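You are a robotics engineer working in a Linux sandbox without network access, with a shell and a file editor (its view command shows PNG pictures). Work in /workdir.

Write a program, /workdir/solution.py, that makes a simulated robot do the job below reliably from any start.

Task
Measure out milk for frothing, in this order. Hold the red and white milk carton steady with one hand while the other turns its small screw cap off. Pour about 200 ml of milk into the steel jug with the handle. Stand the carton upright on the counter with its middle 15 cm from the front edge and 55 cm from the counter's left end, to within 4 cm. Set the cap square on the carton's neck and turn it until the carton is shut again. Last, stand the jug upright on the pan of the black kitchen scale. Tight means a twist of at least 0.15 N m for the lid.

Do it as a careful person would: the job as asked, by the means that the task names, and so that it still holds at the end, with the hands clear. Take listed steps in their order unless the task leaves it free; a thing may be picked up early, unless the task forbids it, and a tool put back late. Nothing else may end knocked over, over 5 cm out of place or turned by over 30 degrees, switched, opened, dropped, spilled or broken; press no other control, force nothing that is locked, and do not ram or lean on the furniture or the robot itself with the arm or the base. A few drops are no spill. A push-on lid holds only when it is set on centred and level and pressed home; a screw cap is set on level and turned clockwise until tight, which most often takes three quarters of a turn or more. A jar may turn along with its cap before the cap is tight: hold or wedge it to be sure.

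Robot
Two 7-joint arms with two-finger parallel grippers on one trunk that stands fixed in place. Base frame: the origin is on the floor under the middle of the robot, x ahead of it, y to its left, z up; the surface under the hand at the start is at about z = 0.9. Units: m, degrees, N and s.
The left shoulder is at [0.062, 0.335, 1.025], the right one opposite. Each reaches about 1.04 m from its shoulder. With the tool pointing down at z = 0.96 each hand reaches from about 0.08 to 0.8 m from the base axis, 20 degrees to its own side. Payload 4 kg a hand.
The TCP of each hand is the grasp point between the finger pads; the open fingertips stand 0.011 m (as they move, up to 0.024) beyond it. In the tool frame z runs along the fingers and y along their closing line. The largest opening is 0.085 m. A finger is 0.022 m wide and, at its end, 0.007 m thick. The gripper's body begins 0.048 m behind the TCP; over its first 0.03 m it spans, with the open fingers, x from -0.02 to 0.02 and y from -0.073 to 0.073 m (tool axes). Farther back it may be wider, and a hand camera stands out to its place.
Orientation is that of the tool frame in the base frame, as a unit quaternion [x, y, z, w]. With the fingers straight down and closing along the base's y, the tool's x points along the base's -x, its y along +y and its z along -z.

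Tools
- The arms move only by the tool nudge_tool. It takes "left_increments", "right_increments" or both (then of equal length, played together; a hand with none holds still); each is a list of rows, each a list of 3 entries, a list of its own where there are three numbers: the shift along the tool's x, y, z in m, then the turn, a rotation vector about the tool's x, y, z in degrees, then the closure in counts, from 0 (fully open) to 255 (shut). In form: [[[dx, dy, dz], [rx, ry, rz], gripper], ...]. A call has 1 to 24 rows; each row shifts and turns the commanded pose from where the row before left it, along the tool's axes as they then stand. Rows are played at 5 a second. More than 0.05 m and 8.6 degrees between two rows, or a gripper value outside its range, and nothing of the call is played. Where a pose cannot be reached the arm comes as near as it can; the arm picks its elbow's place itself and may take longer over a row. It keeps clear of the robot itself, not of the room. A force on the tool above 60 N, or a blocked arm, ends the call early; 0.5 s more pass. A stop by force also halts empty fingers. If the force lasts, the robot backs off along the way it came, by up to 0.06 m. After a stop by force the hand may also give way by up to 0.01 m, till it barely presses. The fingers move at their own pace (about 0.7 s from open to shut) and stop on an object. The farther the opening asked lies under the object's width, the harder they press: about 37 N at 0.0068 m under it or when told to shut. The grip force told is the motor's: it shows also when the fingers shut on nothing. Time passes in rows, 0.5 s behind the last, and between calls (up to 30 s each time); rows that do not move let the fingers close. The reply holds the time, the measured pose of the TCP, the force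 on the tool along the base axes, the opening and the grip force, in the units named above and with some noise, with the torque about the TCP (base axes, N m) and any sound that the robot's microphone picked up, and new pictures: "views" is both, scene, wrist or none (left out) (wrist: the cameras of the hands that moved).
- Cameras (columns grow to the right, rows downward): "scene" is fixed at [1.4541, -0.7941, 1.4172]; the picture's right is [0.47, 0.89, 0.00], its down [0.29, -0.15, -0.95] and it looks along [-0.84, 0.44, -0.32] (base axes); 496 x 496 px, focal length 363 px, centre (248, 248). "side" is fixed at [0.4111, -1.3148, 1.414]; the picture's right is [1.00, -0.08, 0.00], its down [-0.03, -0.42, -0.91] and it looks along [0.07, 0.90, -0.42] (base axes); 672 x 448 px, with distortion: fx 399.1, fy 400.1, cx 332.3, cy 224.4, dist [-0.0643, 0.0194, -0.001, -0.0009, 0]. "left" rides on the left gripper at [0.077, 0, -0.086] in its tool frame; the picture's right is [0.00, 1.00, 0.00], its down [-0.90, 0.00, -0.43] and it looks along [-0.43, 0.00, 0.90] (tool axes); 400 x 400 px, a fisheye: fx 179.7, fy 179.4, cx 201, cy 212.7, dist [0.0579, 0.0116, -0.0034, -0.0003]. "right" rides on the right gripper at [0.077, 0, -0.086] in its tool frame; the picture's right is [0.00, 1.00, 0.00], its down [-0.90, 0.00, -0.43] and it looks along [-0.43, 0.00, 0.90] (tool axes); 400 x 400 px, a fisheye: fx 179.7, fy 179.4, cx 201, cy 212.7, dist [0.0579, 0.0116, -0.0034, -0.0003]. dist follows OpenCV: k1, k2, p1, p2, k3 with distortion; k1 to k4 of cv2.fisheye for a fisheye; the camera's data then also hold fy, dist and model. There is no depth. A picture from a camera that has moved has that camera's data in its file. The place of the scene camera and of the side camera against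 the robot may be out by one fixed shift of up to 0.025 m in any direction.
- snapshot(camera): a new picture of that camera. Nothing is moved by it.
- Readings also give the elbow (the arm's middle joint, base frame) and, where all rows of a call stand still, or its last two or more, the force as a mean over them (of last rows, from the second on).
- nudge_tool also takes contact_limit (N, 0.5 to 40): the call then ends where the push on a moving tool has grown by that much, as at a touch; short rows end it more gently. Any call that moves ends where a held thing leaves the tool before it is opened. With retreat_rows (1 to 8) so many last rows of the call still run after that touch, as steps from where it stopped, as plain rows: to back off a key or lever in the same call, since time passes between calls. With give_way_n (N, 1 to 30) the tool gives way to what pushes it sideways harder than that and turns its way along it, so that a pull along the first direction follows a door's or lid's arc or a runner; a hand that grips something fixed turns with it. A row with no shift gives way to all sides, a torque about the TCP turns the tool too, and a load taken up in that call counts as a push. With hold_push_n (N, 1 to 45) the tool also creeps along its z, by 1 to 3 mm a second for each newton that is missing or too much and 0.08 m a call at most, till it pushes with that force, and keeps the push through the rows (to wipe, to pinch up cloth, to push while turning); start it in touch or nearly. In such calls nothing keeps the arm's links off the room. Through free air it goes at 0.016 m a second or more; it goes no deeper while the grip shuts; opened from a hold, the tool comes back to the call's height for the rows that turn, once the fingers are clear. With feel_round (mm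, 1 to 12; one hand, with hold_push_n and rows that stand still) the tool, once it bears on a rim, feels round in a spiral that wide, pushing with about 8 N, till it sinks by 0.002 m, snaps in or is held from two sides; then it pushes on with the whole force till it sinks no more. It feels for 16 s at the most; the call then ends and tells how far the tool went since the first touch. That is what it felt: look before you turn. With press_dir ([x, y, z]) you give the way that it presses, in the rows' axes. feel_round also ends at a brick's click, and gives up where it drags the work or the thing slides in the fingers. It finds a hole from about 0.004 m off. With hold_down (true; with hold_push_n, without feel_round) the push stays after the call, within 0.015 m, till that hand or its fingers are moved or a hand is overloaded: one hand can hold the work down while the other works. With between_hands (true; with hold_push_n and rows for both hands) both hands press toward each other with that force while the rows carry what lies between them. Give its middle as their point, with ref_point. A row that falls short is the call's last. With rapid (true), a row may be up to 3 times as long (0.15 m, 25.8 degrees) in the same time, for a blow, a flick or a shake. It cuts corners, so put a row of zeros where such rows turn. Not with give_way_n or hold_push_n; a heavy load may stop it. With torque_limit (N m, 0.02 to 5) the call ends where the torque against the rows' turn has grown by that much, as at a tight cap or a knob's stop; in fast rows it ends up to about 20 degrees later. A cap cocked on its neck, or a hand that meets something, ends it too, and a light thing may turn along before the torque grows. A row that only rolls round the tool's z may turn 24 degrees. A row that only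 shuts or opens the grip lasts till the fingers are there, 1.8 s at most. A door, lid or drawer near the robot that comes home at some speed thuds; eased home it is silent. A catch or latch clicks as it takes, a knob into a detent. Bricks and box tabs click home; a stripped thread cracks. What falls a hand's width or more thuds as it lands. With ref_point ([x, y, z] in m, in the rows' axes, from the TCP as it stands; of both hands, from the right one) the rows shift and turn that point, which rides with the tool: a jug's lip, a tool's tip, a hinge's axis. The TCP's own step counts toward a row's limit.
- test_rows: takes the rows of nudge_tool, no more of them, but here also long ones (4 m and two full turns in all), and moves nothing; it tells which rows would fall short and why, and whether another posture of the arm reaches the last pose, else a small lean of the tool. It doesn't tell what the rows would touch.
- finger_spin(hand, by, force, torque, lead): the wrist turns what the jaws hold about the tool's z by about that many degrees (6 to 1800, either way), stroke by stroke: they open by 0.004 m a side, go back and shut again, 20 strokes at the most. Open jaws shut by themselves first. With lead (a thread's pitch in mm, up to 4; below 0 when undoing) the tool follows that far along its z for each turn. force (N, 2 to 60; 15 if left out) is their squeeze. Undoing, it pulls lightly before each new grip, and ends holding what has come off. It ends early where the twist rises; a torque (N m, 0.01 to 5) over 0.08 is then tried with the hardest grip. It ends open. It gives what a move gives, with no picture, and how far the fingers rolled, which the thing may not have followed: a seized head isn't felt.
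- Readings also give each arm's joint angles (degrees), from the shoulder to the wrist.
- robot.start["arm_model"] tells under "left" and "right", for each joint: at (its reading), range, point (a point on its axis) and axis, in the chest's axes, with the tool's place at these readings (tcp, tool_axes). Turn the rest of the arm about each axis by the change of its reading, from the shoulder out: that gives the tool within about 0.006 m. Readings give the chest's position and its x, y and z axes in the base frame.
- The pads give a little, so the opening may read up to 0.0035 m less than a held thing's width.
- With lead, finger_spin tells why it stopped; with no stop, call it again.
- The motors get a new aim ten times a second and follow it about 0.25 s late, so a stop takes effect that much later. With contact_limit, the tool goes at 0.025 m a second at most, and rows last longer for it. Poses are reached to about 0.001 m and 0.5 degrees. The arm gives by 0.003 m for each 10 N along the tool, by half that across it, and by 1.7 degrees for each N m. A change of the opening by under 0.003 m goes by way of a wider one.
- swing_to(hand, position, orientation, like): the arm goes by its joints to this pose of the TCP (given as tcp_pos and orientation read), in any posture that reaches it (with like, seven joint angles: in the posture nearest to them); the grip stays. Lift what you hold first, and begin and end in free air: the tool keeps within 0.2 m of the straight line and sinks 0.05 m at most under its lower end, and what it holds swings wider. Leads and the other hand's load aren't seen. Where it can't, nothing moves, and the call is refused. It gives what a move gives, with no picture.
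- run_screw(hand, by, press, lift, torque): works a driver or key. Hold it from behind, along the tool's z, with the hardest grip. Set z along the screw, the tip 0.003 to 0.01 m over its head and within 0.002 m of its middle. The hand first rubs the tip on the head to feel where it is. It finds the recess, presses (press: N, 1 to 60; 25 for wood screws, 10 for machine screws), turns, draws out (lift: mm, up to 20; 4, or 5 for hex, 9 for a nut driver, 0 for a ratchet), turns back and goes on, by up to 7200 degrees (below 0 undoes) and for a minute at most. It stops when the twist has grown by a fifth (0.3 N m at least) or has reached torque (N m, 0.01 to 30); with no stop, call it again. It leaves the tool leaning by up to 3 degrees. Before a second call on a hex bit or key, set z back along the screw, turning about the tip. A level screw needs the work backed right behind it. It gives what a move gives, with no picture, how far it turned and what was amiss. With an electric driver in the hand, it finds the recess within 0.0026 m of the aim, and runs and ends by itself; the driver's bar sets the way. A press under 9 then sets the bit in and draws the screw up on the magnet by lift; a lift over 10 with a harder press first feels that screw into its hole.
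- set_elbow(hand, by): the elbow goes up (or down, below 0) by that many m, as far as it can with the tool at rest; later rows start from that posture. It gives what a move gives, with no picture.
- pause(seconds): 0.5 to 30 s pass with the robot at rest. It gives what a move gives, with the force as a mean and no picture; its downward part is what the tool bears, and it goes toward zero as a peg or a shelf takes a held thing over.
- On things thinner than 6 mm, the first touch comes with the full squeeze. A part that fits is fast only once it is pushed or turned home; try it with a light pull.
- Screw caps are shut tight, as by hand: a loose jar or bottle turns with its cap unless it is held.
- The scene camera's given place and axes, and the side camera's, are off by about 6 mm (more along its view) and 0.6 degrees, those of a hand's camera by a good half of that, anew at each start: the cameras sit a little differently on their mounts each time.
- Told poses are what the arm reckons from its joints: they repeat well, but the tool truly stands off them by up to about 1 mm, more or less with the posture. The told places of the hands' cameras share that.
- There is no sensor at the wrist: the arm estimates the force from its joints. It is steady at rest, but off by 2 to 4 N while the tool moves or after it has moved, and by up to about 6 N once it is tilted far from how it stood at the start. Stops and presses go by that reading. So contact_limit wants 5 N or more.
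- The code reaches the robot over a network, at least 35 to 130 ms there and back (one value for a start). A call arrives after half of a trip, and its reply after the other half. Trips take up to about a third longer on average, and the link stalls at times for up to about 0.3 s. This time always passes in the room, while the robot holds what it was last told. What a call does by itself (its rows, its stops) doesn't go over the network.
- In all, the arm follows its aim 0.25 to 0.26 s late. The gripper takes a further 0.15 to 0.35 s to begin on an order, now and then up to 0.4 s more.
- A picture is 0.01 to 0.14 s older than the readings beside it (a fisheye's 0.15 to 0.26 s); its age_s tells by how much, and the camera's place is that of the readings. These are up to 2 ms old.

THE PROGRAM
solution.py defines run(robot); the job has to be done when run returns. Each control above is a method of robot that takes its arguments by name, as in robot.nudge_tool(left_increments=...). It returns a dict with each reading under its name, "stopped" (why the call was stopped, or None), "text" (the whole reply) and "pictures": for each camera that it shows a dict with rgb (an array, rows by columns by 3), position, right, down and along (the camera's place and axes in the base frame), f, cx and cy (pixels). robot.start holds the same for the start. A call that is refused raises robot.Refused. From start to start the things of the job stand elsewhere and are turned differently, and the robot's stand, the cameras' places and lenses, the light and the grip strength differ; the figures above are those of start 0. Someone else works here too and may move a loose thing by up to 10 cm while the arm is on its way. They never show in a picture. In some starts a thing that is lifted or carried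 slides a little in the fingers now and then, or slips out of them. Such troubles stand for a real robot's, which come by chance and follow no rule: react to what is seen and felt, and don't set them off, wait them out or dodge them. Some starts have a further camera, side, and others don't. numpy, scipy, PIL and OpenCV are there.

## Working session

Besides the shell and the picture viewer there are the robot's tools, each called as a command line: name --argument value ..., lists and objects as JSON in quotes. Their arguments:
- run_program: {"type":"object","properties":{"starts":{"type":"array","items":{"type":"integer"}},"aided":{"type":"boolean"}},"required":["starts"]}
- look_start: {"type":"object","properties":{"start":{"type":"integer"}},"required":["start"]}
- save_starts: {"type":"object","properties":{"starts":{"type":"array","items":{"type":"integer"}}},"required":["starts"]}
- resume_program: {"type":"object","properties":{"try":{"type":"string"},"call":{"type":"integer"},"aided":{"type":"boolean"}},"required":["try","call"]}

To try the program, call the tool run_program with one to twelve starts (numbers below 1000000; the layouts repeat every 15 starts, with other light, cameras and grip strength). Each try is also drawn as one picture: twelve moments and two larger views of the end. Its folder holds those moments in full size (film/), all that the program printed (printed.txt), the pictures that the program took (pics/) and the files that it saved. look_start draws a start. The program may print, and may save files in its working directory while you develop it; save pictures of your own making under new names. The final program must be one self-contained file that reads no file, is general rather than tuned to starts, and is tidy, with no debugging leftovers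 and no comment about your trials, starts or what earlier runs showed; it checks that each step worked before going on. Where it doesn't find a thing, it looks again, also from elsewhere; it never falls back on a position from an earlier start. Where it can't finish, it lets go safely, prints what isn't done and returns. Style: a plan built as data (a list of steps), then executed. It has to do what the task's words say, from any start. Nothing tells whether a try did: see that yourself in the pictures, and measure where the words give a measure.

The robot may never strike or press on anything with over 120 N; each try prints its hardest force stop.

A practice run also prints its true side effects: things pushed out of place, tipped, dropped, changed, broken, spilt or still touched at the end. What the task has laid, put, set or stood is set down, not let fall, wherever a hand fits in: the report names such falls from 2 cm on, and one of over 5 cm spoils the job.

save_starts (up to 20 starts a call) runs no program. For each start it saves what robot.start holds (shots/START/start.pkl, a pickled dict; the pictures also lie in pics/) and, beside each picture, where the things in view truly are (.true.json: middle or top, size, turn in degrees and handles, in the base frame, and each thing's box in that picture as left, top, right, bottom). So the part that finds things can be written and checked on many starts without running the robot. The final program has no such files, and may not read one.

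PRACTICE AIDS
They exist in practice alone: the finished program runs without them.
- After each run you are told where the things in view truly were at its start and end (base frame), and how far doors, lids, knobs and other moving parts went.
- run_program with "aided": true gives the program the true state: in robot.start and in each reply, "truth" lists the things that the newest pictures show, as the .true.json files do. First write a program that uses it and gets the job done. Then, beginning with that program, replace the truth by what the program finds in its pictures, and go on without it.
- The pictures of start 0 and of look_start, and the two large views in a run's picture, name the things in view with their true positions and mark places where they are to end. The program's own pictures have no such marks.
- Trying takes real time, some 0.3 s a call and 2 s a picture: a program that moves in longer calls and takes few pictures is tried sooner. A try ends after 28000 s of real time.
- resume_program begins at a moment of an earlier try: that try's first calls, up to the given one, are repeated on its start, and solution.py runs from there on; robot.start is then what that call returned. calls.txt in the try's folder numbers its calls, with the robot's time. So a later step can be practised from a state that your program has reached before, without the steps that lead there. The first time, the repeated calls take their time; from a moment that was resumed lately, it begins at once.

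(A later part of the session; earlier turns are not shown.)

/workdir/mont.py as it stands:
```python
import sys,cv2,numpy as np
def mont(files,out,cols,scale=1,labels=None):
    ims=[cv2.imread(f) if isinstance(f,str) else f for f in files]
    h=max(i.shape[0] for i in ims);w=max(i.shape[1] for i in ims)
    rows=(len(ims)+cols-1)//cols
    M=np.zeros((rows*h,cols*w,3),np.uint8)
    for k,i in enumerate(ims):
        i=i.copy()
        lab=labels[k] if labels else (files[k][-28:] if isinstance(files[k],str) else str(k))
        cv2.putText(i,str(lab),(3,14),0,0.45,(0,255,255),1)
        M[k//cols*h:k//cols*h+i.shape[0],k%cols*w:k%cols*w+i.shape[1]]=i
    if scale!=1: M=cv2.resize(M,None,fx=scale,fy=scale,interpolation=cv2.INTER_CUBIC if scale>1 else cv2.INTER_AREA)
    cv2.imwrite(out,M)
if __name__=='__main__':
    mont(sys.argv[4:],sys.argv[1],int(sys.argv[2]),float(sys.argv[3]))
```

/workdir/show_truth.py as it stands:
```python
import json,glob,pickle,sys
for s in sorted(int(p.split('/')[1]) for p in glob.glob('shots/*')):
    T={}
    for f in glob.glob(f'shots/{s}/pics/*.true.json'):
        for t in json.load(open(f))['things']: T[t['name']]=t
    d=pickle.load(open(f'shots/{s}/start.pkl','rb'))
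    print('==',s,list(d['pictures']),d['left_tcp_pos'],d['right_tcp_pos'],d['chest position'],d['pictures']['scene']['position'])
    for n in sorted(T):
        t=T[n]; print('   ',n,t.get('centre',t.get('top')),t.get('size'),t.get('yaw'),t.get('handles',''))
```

save_starts --starts '[15,16,17,18,19,20,21,22,23,24,25,26,27,28,29]'

```text
shots/15: start.pkl, pics/000_scene.true.json, pics/000_right.true.json, pics/000_left.true.json, pics/000_side.true.json
shots/16: start.pkl, pics/000_scene.true.json, pics/000_right.true.json, pics/000_left.true.json, pics/000_side.true.json
shots/17: start.pkl, pics/000_scene.true.json, pics/000_right.true.json, pics/000_left.true.json, pics/000_side.true.json
shots/18: start.pkl, pics/000_scene.true.json, pics/000_right.true.json, pics/000_left.true.json, pics/000_side.true.json
shots/19: start.pkl, pics/000_scene.true.json, pics/000_right.true.json, pics/000_left.true.json, pics/000_side.true.json
shots/20: start.pkl, pics/000_scene.true.json, pics/000_right.true.json, pics/000_left.true.json, pics/000_side.true.json
shots/21: start.pkl, pics/000_scene.true.json, pics/000_right.true.json, pics/000_left.true.json, pics/000_side.true.json
shots/22: start.pkl, pics/000_scene.true.json, pics/000_right.true.json, pics/000_left.true.json, pics/000_side.true.json
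shots/23: start.pkl, pics/000_scene.true.json, pics/000_right.true.json, pics/000_left.true.json, pics/000_side.true.json
shots/24: start.pkl, pics/000_scene.true.json, pics/000_right.true.json, pics/000_left.true.json, pics/000_side.true.json
shots/25: start.pkl, pics/000_scene.true.json, pics/000_right.true.json, pics/000_left.true.json, pics/000_side.true.json
shots/26: start.pkl, pics/000_scene.true.json, pics/000_right.true.json, pics/000_left.true.json, pics/000_side.true.json
shots/27: start.pkl, pics/000_scene.true.json, pics/000_right.true.json, pics/000_left.true.json, pics/000_side.true.json
shots/28: start.pkl, pics/000_scene.true.json, pics/000_right.true.json, pics/000_left.true.json, pics/000_side.true.json
shots/29: start.pkl, pics/000_scene.true.json, pics/000_right.true.json, pics/000_left.true.json, pics/000_side.true.json
```

```bash
cd /workdir; python3 show_truth.py | sed -n '/== 15/,$p' | grep -v "tare\|cup lid\|    lid" | head -50; python3 mont.py v/a.png 2 1.5 runs/002_start12/pics/000_scene.png runs/002_start12/pics/000_side.png runs/002_start12/pics/000_left.png runs/002_start12/pics/000_right.png
```

```text
== 15 ['scene', 'right', 'left', 'side'] [0.3483, 0.1425, 1.2713] [0.35, -0.1371, 1.269] [-0.0, -0.0, 1.0247] [1.3604 0.0342 1.7852]
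    counter front strip [0.48, -0.3, 0.9] [1.16, 0.24] -90.0 
    kitchen scale pan [0.768, 0.26, 0.918] [0.146, 0.14] -90.0 
    milk carton [0.505, -0.229, 1.016] [0.069, 0.069, 0.233] 162.0 
    steel milk jug [0.495, 0.219, 0.955] [0.125, 0.086, 0.11] -141.0 [[0.448, 0.181, 0.97]]
== 16 ['scene', 'right', 'left', 'side'] [0.3762, 0.0041, 1.2439] [0.3374, -0.3124, 1.2438] [-0.0001, 0.0002, 1.0248] [ 0.039  -0.0277  1.481 ]
    counter front strip [0.48, -0.4, 0.9] [1.16, 0.24] -90.0 
    kitchen scale pan [0.768, 0.099, 0.918] [0.146, 0.14] -90.0 
    milk carton [0.521, -0.415, 1.016] [0.069, 0.069, 0.233] -138.0 
    steel milk jug [0.509, 0.088, 0.955] [0.125, 0.086, 0.11] 109.0 [[0.489, 0.145, 0.97]]
== 17 ['scene', 'right', 'left', 'side'] [0.3747, 0.0339, 1.2445] [0.2785, -0.2535, 1.273] [0.0, -0.0, 1.0247] [ 0.0435 -0.012   1.4827]
    counter front strip [0.48, -0.35, 0.9] [1.16, 0.24] -90.0 
    kitchen scale pan [0.768, 0.151, 0.918] [0.146, 0.14] -90.0 
    milk carton [0.514, -0.305, 1.016] [0.069, 0.069, 0.233] -112.0 
    steel milk jug [0.411, -0.071, 0.955] [0.125, 0.086, 0.11] 102.0 [[0.398, -0.012, 0.97]]
== 18 ['scene', 'right', 'left', 'side'] [0.3655, 0.0884, 1.2438] [0.2904, -0.2399, 1.2741] [0.0, 0.0, 1.0247] [ 1.0124 -1.1417  1.7442]
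    counter front strip [0.48, -0.4, 0.9] [1.16, 0.24] -90.0 
    kitchen scale pan [0.768, 0.104, 0.918] [0.146, 0.14] -90.0 
    milk carton [0.531, -0.274, 1.016] [0.069, 0.069, 0.233] -18.0 
    steel milk jug [0.477, -0.004, 0.955] [0.125, 0.086, 0.11] -42.0 [[0.522, -0.045, 0.97]]
== 19 ['scene', 'right', 'left', 'side'] [0.3739, 0.0418, 1.2443] [0.2796, -0.2522, 1.2438] [0.0, 0.0001, 1.0246] [ 0.4547 -1.4474  1.3177]
    counter front strip [0.53, -0.4, 0.9] [1.16, 0.24] -90.0 
    kitchen scale pan [0.818, 0.098, 0.918] [0.146, 0.14] -90.0 
    milk carton [0.553, -0.309, 1.016] [0.069, 0.069, 0.233] 173.0 
    steel milk jug [0.498, 0.0, 0.955] [0.125, 0.086, 0.11] 83.0 [[0.506, 0.06, 0.97]]
== 20 ['scene', 'right', 'left', 'side'] [0.376, 0.0146, 1.2441] [0.2826, -0.2484, 1.2675] [-0.0001, 0.0, 1.0248] [ 1.4244 -0.8195  1.5203]
    counter front strip [0.48, -0.4, 0.9] [1.16, 0.24] -90.0 
    kitchen scale pan [0.768, 0.103, 0.918] [0.146, 0.14] -90.0 
    milk carton [0.524, -0.27, 1.016] [0.069, 0.069, 0.233] 44.0 
    steel milk jug [0.489, -0.12, 0.955] [0.125, 0.086, 0.11] 179.0 [[0.428, -0.119, 0.97]]
== 21 ['scene', 'right', 'left', 'side'] [0.3745, 0.0361, 1.2441] [0.2536, -0.6221, 1.244] [-0.0001, -0.0001, 1.0247] [ 1.053  -1.0692  1.8205]
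    counter front strip [0.53, -0.4, 0.9] [1.16, 0.24] -90.0 
    kitchen scale pan [0.818, 0.104, 0.918] [0.146, 0.14] -90.0 
    milk carton [0.573, -0.297, 1.016] [0.069, 0.069, 0.233] -89.0 
    steel milk jug [0.51, 0.04, 0.955] [0.125, 0.086, 0.11] -167.0 [[0.451, 0.026, 0.97]]
== 22 ['scene', 'right', 'left', 'side'] [0.3655, 0.0887, 1.244] [0.2572, -0.6195, 1.2443] [-0.0001, -0.0001, 1.0249] [ 0.0518 -0.0161  1.497 ]
    counter front strip [0.53, -0.35, 0.9] [1.16, 0.24] -90.0 
    kitchen scale pan [0.818, 0.201, 0.918] [0.146, 0.14] -90.0 
    milk carton [0.55, -0.317, 1.016] [0.069, 0.069, 0.233] -150.0 
    steel milk jug [0.545, 0.033, 0.955] [0.125, 0.086, 0.11] -47.0 [[0.587, -0.012, 0.97]]
== 23 ['scene', 'right', 'left', 'side'] [0.3619, 0.1024, 1.2439] [0.282, -0.5992, 1.244] [-0.0001, -0.0002, 1.0248] [0.1323 0.3517 1.8911]
    counter front strip [0.48, -0.3, 0.9] [1.16, 0.24] -90.0 
    kitchen scale pan [0.768, 0.192, 0.918] [0.146, 0.14] -90.0 
    milk carton [0.505, -0.27, 1.016] [0.069, 0.069, 0.233] 12.0 
    steel milk jug [0.515, 0.148, 0.955] [0.125, 0.086, 0.11] 27.0 [[0.57, 0.175, 0.97]]
== 24 ['scene', 'right', 'left', 'side'] [0.3675, 0.0803, 1.244] [0.3215, -0.1963, 1.2443] [0.0001, 0.0001, 1.0248] [ 1.3549 -0.9485  1.312 ]
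    counter front strip [0.48, -0.3, 0.9] [1.16, 0.24] -90.0 
    kitchen scale pan [0.768, 0.26, 0.918] [0.146, 0.14] -90.0 
    milk carton [0.496, -0.271, 1.016] [0.069, 0.069, 0.233] -2.0 
    steel milk jug [0.453, -0.008, 0.955] [0.125, 0.086, 0.11] -24.0 [[0.508, -0.033, 0.97]]
```

View /workdir/v/a.png

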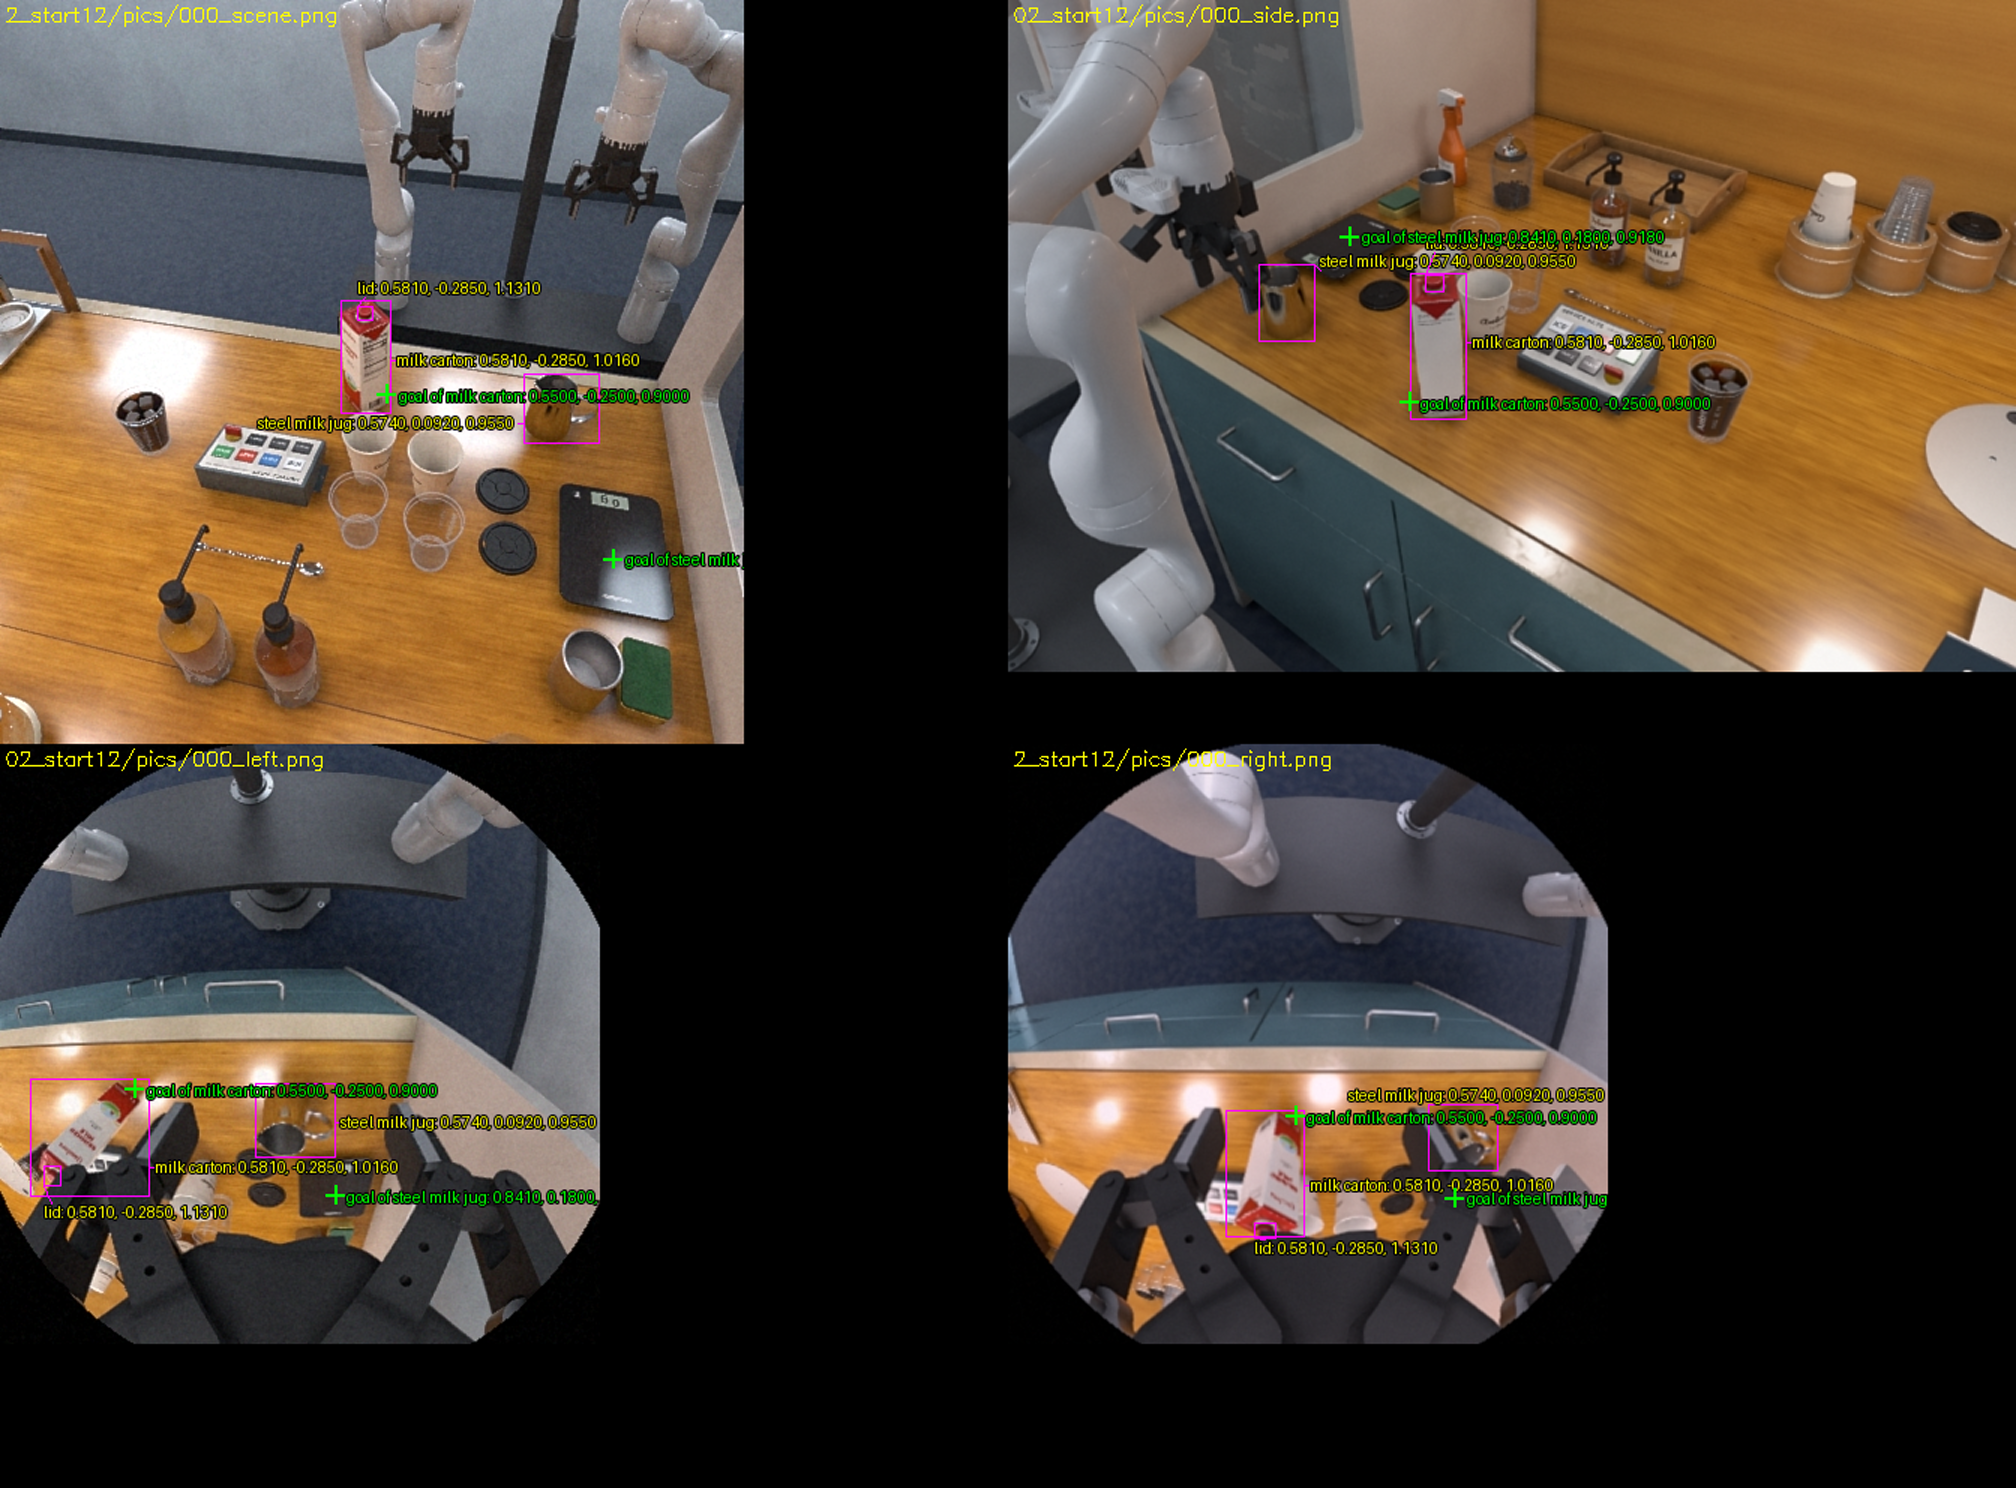

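```bash
mkdir -p /workdir/src && cd /workdir && cat > src/lib0.py <<'E'
import time, pickle
import numpy as np, cv2
from scipy.spatial.transform import Rotation as Rot

def tool_axes(azimuth, tilt, roll=0.0):
    """tool z: tilt from straight down toward azimuth; roll 0 = camera on top / far side"""
    a, t = np.radians([azimuth, tilt])
    z = np.array([np.sin(t)*np.cos(a), np.sin(t)*np.sin(a), -np.cos(t)])
    x = np.array([np.cos(t)*np.cos(a), np.cos(t)*np.sin(a), np.sin(t)])
    return np.column_stack([x, np.cross(z, x), z]) @ Rot.from_euler('z', roll, degrees=True).as_matrix()

class Bot:
    def __init__(s, robot):
        s.r = robot; s.last = robot.start; s.grip = {'left': 0, 'right': 0}; s.n = 0; s.log=[]
    def pose(s, h):
        return np.array(s.last[h+'_tcp_pos'], float), Rot.from_quat(s.last[h+'_orientation']).as_matrix()
    def call(s, name, **k):
        r = getattr(s.r, name)(**k)
        if 'left_tcp_pos' in r: s.last = r
        if r.get('stopped'): print('STOP', name, r['stopped'])
        return r
    def rows(s, h, way, step=0.04, turn=7.0, start=None):
        p, R = start or s.pose(h); out = []
        for q, Q in way:
            q = np.array(q, float)
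            w = Rot.from_matrix(R.T @ Q).as_rotvec(degrees=True)
            n = max(1, int(np.ceil(max(np.linalg.norm(q-p)/step, np.linalg.norm(w)/turn))))
            dR = Rot.from_rotvec(w/n, degrees=True).as_matrix()
            for i in range(n):
                out.append([(R.T @ (q-p)/n).tolist(), (w/n).tolist(), s.grip[h]]); R = R @ dR
            p, R = q, Q
        return out
    def play(s, h, rows, **k):
        for i in range(0, len(rows), 24):
            r = s.call('nudge_tool', **{h+'_increments': rows[i:i+24]}, **k)
            if r['stopped']: break
        return r
    def move(s, h, p, R=None, step=0.04, turn=7.0, **k):
        R = s.pose(h)[1] if R is None else R
        r = s.play(h, s.rows(h, [(p, R)], step, turn), **k)
        q, Q = s.pose(h)
        print(h, 'at', np.round(q,4), 'err mm', np.round((q-p)*1000,1), 'deg', round(np.degrees(Rot.from_matrix(Q.T@R).magnitude()),2), 'J', r[h+'_joint angles'], 'E', r[h+'_elbow'], 'F', r[h+'_ft_force'], 'T', r[h+'_ft_torque'], 'w', r[h+'_width'], r[h+'_grasp_force'])
        return r
    def jaws(s, h, c):
        s.grip[h] = c
        r = s.play(h, [[[0,0,0],[0,0,0],c]])
        print(h, 'jaws', c, r[h+'_width'], r[h+'_grasp_force'], r[h+'_ft_force'], r[h+'_ft_torque'])
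        return r
    def snap(s, cam, tag=''):
        r = s.r.snapshot(camera=cam)
        p = r['pictures'][cam]
        s.n += 1
        pickle.dump(dict(pic=p, last={k:v for k,v in s.last.items() if k!='pictures'}, truth=r.get('truth'), tag=tag, cam=cam), open(f'snap_{s.n:03d}_{tag}.pkl','wb'))
        return p
def truth(r):
    t = r['truth']
    if isinstance(t, dict): t = t.get('things', t)
    return {x['name']: x for x in t}
E
cat > src/e1.py <<'E'
def run(robot):
    b = Bot(robot)
    print(robot.start['truth'])
    T = truth(robot.start)
    c = np.array(T['lid']['centre']); j = np.array(T['steel milk jug']['centre'])
    D = tool_axes(180, 0)
    r = b.move('right', c + [0.04,0,0.12], D); print(r['text'])
    b.snap('right','carton_hi')
    b.move('right', c + [0.0,0,0.05], D); b.snap('right','carton_lo')
    b.move('right', c + [-0.12,0,0.05], D)
    b.move('right', c + [-0.12,0,-0.05], D); b.snap('right','carton_side')
    b.move('right', [0.35,-0.35,1.25], D)
    b.move('left', j + [0.04,0,0.2], D); b.snap('left','jug_hi')
    b.move('left', j + [0.07,0,0.09], D); b.snap('left','jug_lo')
    b.move('left', j + [0.0,0,0.09], D); b.snap('left','jug_lo2')
    b.move('left', j + [-0.13,0,0.09], D)
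    b.move('left', j + [-0.13,0,0.0], D); b.snap('left','jug_side')
    b.move('left', j + [-0.13,0,0.2], D)
    print(robot.snapshot(camera='scene').keys())
E
cat src/lib0.py src/e1.py > solution.py
```

```text
(no output)
```

run_program --starts '[9]' --aided true

```text
start 9: the program ran to its end; ended at 18 s after 19 calls; force stops 0; side effects: none; picture: runs/004_start9/film.png
truly, at the start (base frame, m): milk carton middle [0.496, -0.271, 1.016], turned -2.0 degrees; steel milk jug middle [0.453, -0.008, 0.955], turned -24.0 degrees; counter front strip top [0.48, -0.3, 0.9], turned -90.0 degrees; kitchen scale pan top [0.768, 0.26, 0.918], turned -90.0 degrees; lid middle [0.496, -0.271, 1.131], turned -2.0 degrees; cup lid middle [0.67, 0.08, 0.906], turned -75.0 degrees
truly, at the end (base frame, m): milk carton middle [0.496, -0.271, 1.016], turned -2.0 degrees; steel milk jug middle [0.453, -0.008, 0.955], turned -24.0 degrees; counter front strip top [0.48, -0.3, 0.9], turned -90.0 degrees; kitchen scale pan top [0.768, 0.26, 0.918], turned -90.0 degrees; lid middle [0.496, -0.271, 1.131], turned -2.0 degrees; paper cup middle [0.695, -0.045, 0.959], turned -80.0 degrees; cup lid middle [0.67, 0.08, 0.906], turned -75.0 degrees; paper cup middle [0.68, -0.16, 0.959], turned -100.0 degrees
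truly, parts that move: left tray key slides from 0 (shut) to 2 (open) mm: -0 at the start, -0 to -0 on the way, -0 at the end; middle tray key slides from 0 (shut) to 2 (open) mm: -0 at the start, -0 to -0 on the way, -0 at the end; ice key slides from 0 (shut) to 2 (open) mm: -0 at the start, -0 to -0 on the way, -0 at the end; right tray key slides from 0 (shut) to 2 (open) mm: -0 at the start, -0 to -0 on the way, -0 at the end; cold water key slides from 0 (shut) to 2 (open) mm: -0 at the start, -0 to -0 on the way, -0 at the end; pump switch turns from 0 (shut) to 90 (open) degrees: 90 at the start, 90 to 90 on the way, 90 at the end; hot tap key slides from 0 (shut) to 2 (open) mm: -0 at the start, -0 to -0 on the way, -0 at the end; soda key slides from 0 (shut) to 2 (open) mm: -0 at the start, -0 to -0 on the way, -0 at the end
.4, -1.4, -0.8]
right_ft_torque: [0.31, -0.47, 0.06]
right_width: 0.0852
right_grasp_force: 0.1
right_joint angles: [11.8, 24.2, 10.0, 37.4, -4.8, 117.6, 175.5]
right_elbow: [0.2309, -0.2999, 1.408]
right hand out of reach, approached as far as the arm can: row 7 (row 7: joint 6, 7 at its end (1 is at the shoulder); short by 0.025 m and 1.0 degrees)
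right joints allow a turn about the tool's z of: [350.0, 0.0]
chest position: [0.0001, 0.0001, 1.0249]
chest axes: [[1.0, 0.0, 0.0], [0.0, 1.0, 0.0], [0.0, 0.0, 1.0]]
right at [ 0.4953 -0.2711  1.181 ] err mm [-0.7 -0.1  0. ] deg 0.11 J [10.5, 18.1, 4.8, 59.8, -1.5, 102.1, 173.6] E [0.19, -0.3111, 1.424] F [-0.4, -1.8, 0.6] T [0.33, -0.07, 0.19] w 0.0852 0.1
right at [ 0.3756 -0.2709  1.1813] err mm [-0.4  0.1  0.3] deg 0.16 J [12.3, 1.2, 2.0, 80.5, 0.0, 98.1, 169.6] E [0.0702, -0.3331, 1.445] F [2.5, -0.4, -0.4] T [0.1, 0.24, 0.03] w 0.0852 0.0
right at [ 0.3757 -0.2705  1.0806] err mm [-0.3  0.5 -0.4] deg 0.16 J [11.8, 1.7, 1.4, 98.5, -0.1, 80.0, 169.5] E [0.0729, -0.3329, 1.445] F [0.8, 0.1, 0.7] T [0.03, -0.04, 0.14] w 0.0852 0.0
right at [ 0.3505 -0.3508  1.2505] err mm [ 0.5 -0.8  0.5] deg 0.28 J [79.5, -7.9, 71.8, 70.5, 7.9, 111.7, 175.0] E [0.0598, -0.383, 1.442] F [0.7, 2.7, -0.3] T [-0.32, -0.04, 0.06] w 0.0852 0.0
left at [ 0.4926 -0.0076  1.1553] err mm [-0.4  0.4  0.3] deg 0.11 J [36.6, 37.0, -3.9, 33.8, 2.5, 109.3, 141.1] E [0.266, 0.1841, 1.361] F [0.1, 1.7, -1.6] T [-0.37, 0.2, -0.02] w 0.0852 0.1
left at [ 0.5232 -0.0083  1.0447] err mm [ 0.2 -0.3 -0.3] deg 0.0 J [34.6, 38.2, -3.3, 52.2, 2.0, 89.6, 142.9] E [0.2771, 0.187, 1.356] F [0.5, 1.5, 0.2] T [-0.28, 0.21, 0.06] w 0.0852 0.6
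left at [ 0.4529 -0.0078  1.045 ] err mm [-0.1  0.2  0. ] deg 0.26 J [37.8, 29.4, -4.9, 67.6, 2.5, 83.0, 137.6] E [0.2259, 0.2081, 1.3918] F [1.0, 1.5, -0.4] T [-0.34, 0.21, 0.02] w 0.0852 0.1
left at [ 0.323  -0.0086  1.0449] err mm [ 0.  -0.6 -0.1] deg 0.11 J [47.4, 17.3, -6.3, 86.1, 2.0, 76.8, 126.0] E [0.148, 0.242, 1.427] F [2.4, 0.6, -0.6] T [-0.21, 0.42, 0.0] w 0.0852 0.0
left at [ 0.3232 -0.0073  0.9549] err mm [ 0.2  0.7 -0.1] deg 0.32 J [46.6, 21.9, -7.3, 97.1, 3.0, 61.6, 125.2] E [0.1709, 0.2201, 1.4151] F [0.8, 0.4, 0.9] T [-0.1, 0.13, 0.09] w 0.0852 0.0
left at [ 0.3225 -0.0071  1.1557] err mm [-0.5  0.9  0.7] deg 0.41 J [47.3, 15.8, -6.6, 67.9, 1.7, 96.0, 126.5] E [0.141, 0.2499, 1.4299] F [-0.5, 0.5, -1.8] T [-0.09, -0.04, 0.02] w 0.0852 0.0
dict_keys(['stopped', 'text', 'taken', 'truth', 'pictures'])
```

```bash
cd /workdir; ls -R runs/004_start9 | head -60; head -c 2500 runs/004_start9/printed.txt; cat runs/004_start9/calls.txt | cut -c1-200; python3 mont.py v/a.png 3 1.6 runs/004_start9/pics/00[1-7]*_{right,left}.png
```

```text
runs/004_start9:
calls.txt
film
film.png
pics
printed.txt
snap_001_carton_hi.pkl
snap_002_carton_lo.pkl
snap_003_carton_side.pkl
snap_004_jug_hi.pkl
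snap_005_jug_lo.pkl
snap_006_jug_lo2.pkl
snap_007_jug_side.pkl
solution.py

runs/004_start9/film:
00_0s.png
01_0s.png
02_6s.png
03_6s.png
04_11s.png
05_11s.png
06_18s.png
07_18s.png
08_18s.png
09_18s.png
10_18s.png
11_18s.png

runs/004_start9/pics:
000_left.json
000_left.png
000_right.json
000_right.png
000_scene.json
000_scene.png
000_side.json
000_side.png
002_right.json
002_right.png
004_right.json
004_right.png
008_right.json
008_right.png
012_left.json
012_left.png
014_left.json
014_left.png
016_left.json
016_left.png
019_left.json
019_left.png
022_scene.json
022_scene.png
[{'name': 'milk carton', 'centre': [0.496, -0.271, 1.016], 'size': [0.069, 0.069, 0.233], 'yaw': -2.0, 'tilt': 0, 'foot_top_z': [0.9, 1.133]}, {'name': 'steel milk jug', 'centre': [0.453, -0.008, 0.955], 'size': [0.125, 0.086, 0.11], 'yaw': -24.0, 'tilt': 0, 'foot_top_z': [0.9, 1.01], 'handles': [[0.508, -0.033, 0.97]]}, {'name': 'counter front strip', 'top': [0.48, -0.3, 0.9], 'size': [1.16, 0.24], 'yaw': -90.0}, {'name': 'kitchen scale pan', 'top': [0.768, 0.26, 0.918], 'size': [0.146, 0.14], 'yaw': -90.0}, {'name': 'lid', 'centre': [0.496, -0.271, 1.131], 'size': [0.027, 0.027, 0.011], 'yaw': -2.0, 'tilt': 0, 'foot_top_z': [1.125, 1.136]}, {'name': 'cup lid', 'centre': [0.67, 0.08, 0.906], 'size': [0.096, 0.096, 0.012], 'yaw': -75.0, 'tilt': 0, 'foot_top_z': [0.9, 0.912]}]
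right at [ 0.5108 -0.2687  1.2487] err mm [-25.2   2.3  -2.3] deg 1.13 J [11.8, 24.2, 10.0, 37.4, -4.8, 117.6, 175.5] E [0.2309, -0.2999, 1.408] F [-2.4, -1.4, -0.8] T [0.31, -0.47, 0.06] w 0.0852 0.1
time: 3.6
left_tcp_pos: [0.3731, 0.0507, 1.2442]
left_orientation: [0.0, 1.0, 0.0, 0.0]
left_ft_force: [0.1, 1.0, -0.3]
left_ft_torque: [-0.13, 0.06, 0.11]
left_width: 0.0852
left_grasp_force: 0.1
left_joint angles: [39.3, 18.5, -4.1, 47.1, 1.4, 114.3, 137.4]
left_elbow: [0.1672, 0.25, 1.4241]
right_tcp_pos: [0.5108, -0.2687, 1.2487]
right_orientation: [-0.004, 1.0, 0.001, 0.009]
right_ft_force: [-2.4, -1.4, -0.8]
right_ft_torque: [0.31, -0.47, 0.06]
right_width: 0.0852
right_grasp_force: 0.1
right_joint angles: [11.8, 24.2, 10.0, 37.4, -4.8, 117.6, 175.5]
right_elbow: [0.2309, -0.2999, 1.408]
right hand out of reach, approached as far as the arm can: row 7 (row 7: joint 6, 7 at its end (1 is at the shoulder); short by 0.025 m and 1.0 degrees)
right joints allow a turn about the tool's z of: [350.0, 0.0]
chest position: [0.0001, 0.0001, 1.0249]
chest axes: [[1.0, 0.0, 0.0], [0.0, 1.0, 0.0], [0.0, 0.0, 1.0]]
right at [ 0.4953 -0.2711  1.181 ] err mm [-0.7 -0.1  0. ] deg 0.11 J [10.5, 18.1, 4.8, 59.8, -1.5, 102.1, 173.6] E [0.19, -0.3111, 1.424] F [-0.4, -1.8, 0.6] T [0.33, -0.07, 0.19] w 0.0852 0.1
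right at [ 0.3756 -0.2709  1.1813] err mm [-0.4  0.1  0.3] deg 0.16 J [12.3, 1.2, 2.0, 80.5, 0.0, 98.1, 169.6] E [0.0702, -0.3331, 1.445] F [2.5, -0.4, -0.4] T [0.1, 0.24, 0.03] w 0.0852 0.0
right at [ 0.3757 -0.2705  1.0806] err mm [-0.3  0.5 -0.4] deg 0.16 J [11.8, 1.7, 1.4, 98.5, -0.1, 80.0, 169.5] E [0.0729, -0.3329, 1.445] F [0.8, 0.1, 0.7] T [0.03, -0.04, 0.14] w 0.0852 0.0
right at [ 0.31 3.6 s nudge_tool
2 3.6 s snapshot
3 4.6 s nudge_tool
4 4.6 s snapshot
5 5.9 s nudge_tool
6 7.1 s nudge_tool
7 7.1 s snapshot
8 9.7 s nudge_tool
9 11.2 s nudge_tool
10 11.3 s snapshot
11 12.4 s nudge_tool
12 12.5 s snapshot
13 13.6 s nudge_tool
14 13.6 s snapshot
15 15.0 s nudge_tool
16 16.1 s nudge_tool
17 16.1 s snapshot
18 18.1 s nudge_tool
19 18.2 s snapshot[ WARN:0@0.046] global loadsave.cpp:275 findDecoder imread_('runs/004_start9/pics/00[1-7]*_left.png'): can't open/read file: check file path/integrity
Traceback (most recent call last):
  File "/workdir/mont.py", line 15, in <module>
    mont(sys.argv[4:],sys.argv[1],int(sys.argv[2]),float(sys.argv[3]))
    ~~~~^^^^^^^^^^^^^^^^^^^^^^^^^^^^^^^^^^^^^^^^^^^^^^^^^^^^^^^^^^^^^^
  File "/workdir/mont.py", line 4, in mont
    h=max(i.shape[0] for i in ims);w=max(i.shape[1] for i in ims)
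  File "/workdir/mont.py", line 4, in <genexpr>
    h=max(i.shape[0] for i in ims);w=max(i.shape[1] for i in ims)
          ^^^^^^^
AttributeError: 'NoneType' object has no attribute 'shape'
```

```bash
cd /workdir; python3 mont.py v/a.png 3 1.6 $(ls runs/004_start9/pics/*_{right,left}.png | grep -v 000_)
```

```text
(no output)
```

View /workdir/v/a.png

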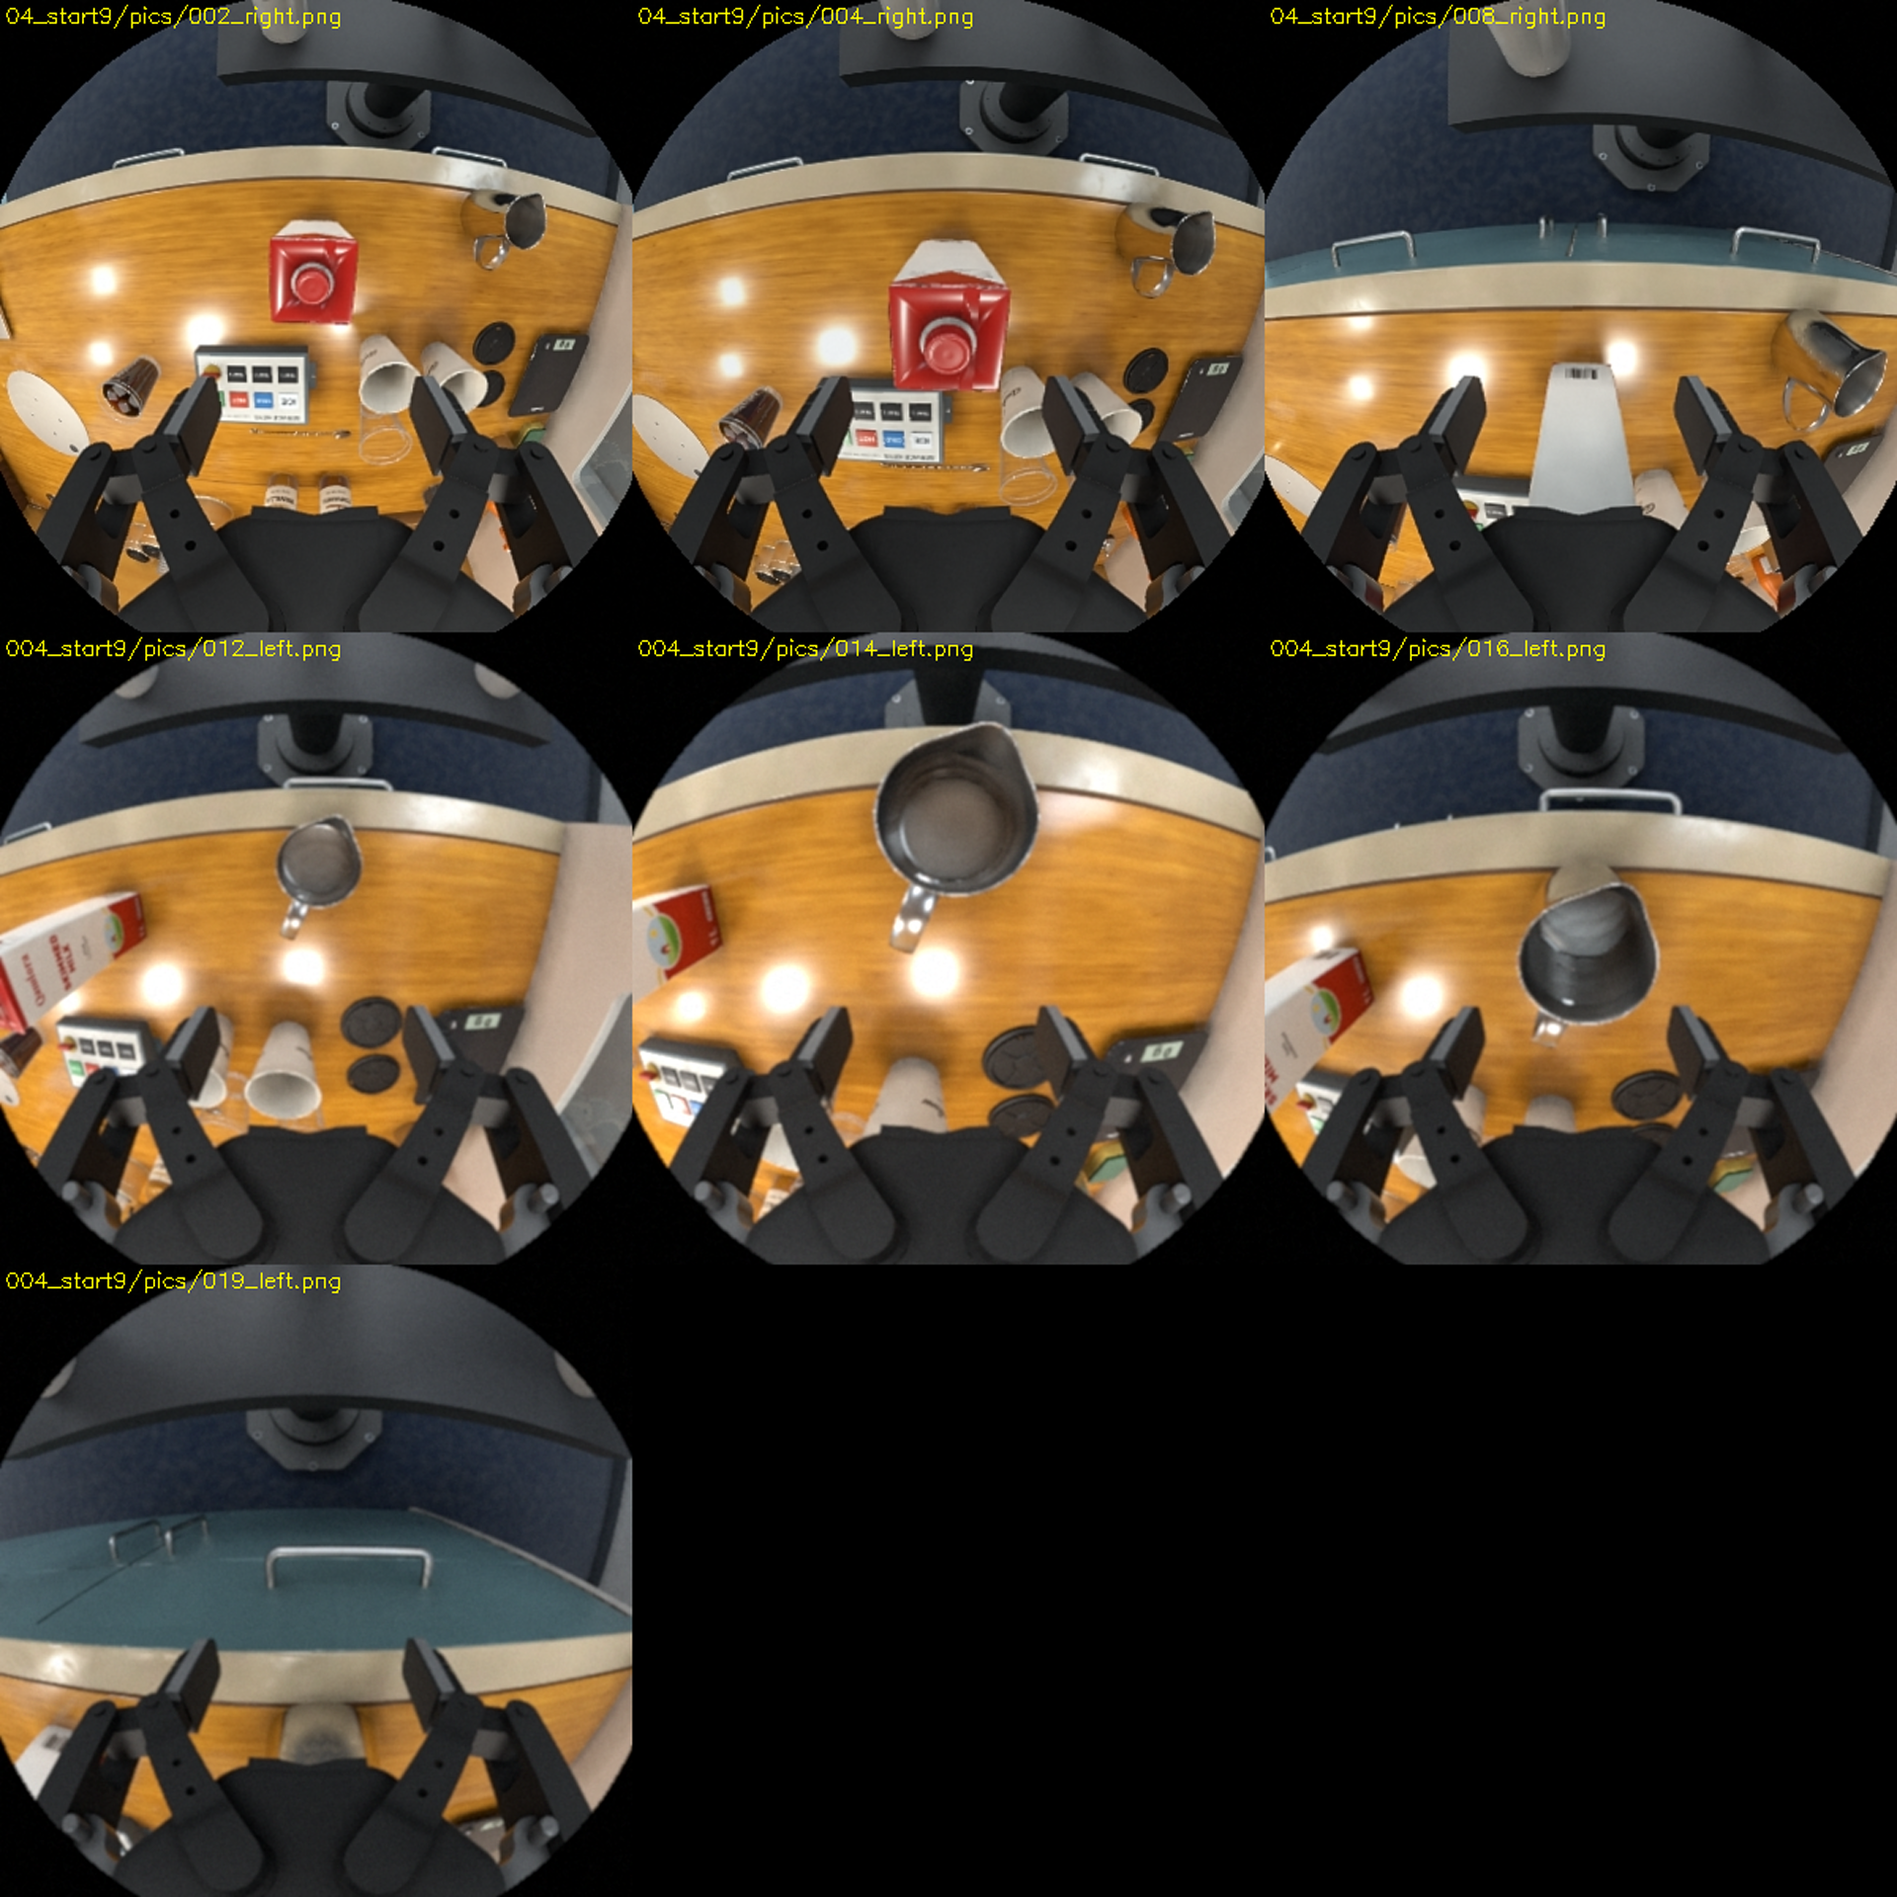

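```bash
cd /workdir; cat > src/cam.py <<'E'
import numpy as np, cv2
def project(pic, pts):
    d = np.asarray(pts, float) - pic['position']
    x, y, z = d @ pic['right'], d @ pic['down'], d @ pic['along']
    if pic.get('model') == 'fisheye':
        r = np.hypot(x, y) + 1e-12
        t = np.arctan2(r, z); k = pic['dist']; t2=t*t
        s = t*(1+t2*(k[0]+t2*(k[1]+t2*(k[2]+t2*k[3]))))/r
        u, v = x*s, y*s
    else:
        u, v = x/z, y/z
        if 'dist' in pic:
            k1,k2,p1,p2,k3 = pic['dist']; r2=u*u+v*v; g=1+r2*(k1+r2*(k2+r2*k3))
            u, v = u*g+2*p1*u*v+p2*(r2+2*u*u), v*g+p1*(r2+2*v*v)+2*p2*u*v
    return np.stack([pic['cx']+pic['f']*u, pic['cy']+pic.get('fy',pic['f'])*v], -1)
def plane(pic, origin, eu, ev, half, res):
    n = int(round(half/res)); g = np.arange(-n, n+1)*res
    P = np.asarray(origin,float) + g[None,:,None]*np.asarray(eu,float) + g[:,None,None]*np.asarray(ev,float)
    uv = project(pic, P).astype(np.float32)
    return cv2.remap(np.ascontiguousarray(pic['rgb'][...,::-1]), uv[...,0], uv[...,1], cv2.INTER_CUBIC)
def grid(im, half, res, step=0.01):
    n=int(round(half/res)); im=im.copy()
    o=im.copy()
    for k in range(-int(half/step), int(half/step)+1):
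        p=int(round(n+k*step/res)); c=(0,255,0) if k%5==0 else (255,255,0)
        cv2.line(o,(p,0),(p,2*n),c,1); cv2.line(o,(0,p),(2*n,p),c,1)
    return cv2.addWeighted(im,0.7,o,0.3,0)
E
cat > t1.py <<'E'
import sys,pickle,glob; sys.path.insert(0,'src')
from cam import *; from mont import mont
S={f.split('/')[-1][9:-4]:pickle.load(open(f,'rb'))['pic'] for f in glob.glob('runs/004_start9/snap*')}
a=np.radians(-24); u=np.array([np.cos(a),np.sin(a),0]); v=np.array([np.sin(a),-np.cos(a),0])
ims=[]
for n in ['jug_hi','jug_lo','jug_lo2']:
    ims.append(grid(plane(S[n],[0.453,-0.008,1.01],u,v,0.09,0.0003),0.09,0.0003))
ims.append(grid(plane(S['carton_side'],[0.453,-0.008,0.95],u,[0,0,-1],0.09,0.0003),0.09,0.0003))
for n in ['carton_hi','carton_lo']:
    ims.append(grid(plane(S[n],[0.496,-0.271,1.125],[1,0,0],[0,-1,0],0.06,0.0002),0.06,0.0002))
mont(ims,'v/a.png',3)
E
python3 t1.py
```

```text
(no output)
```

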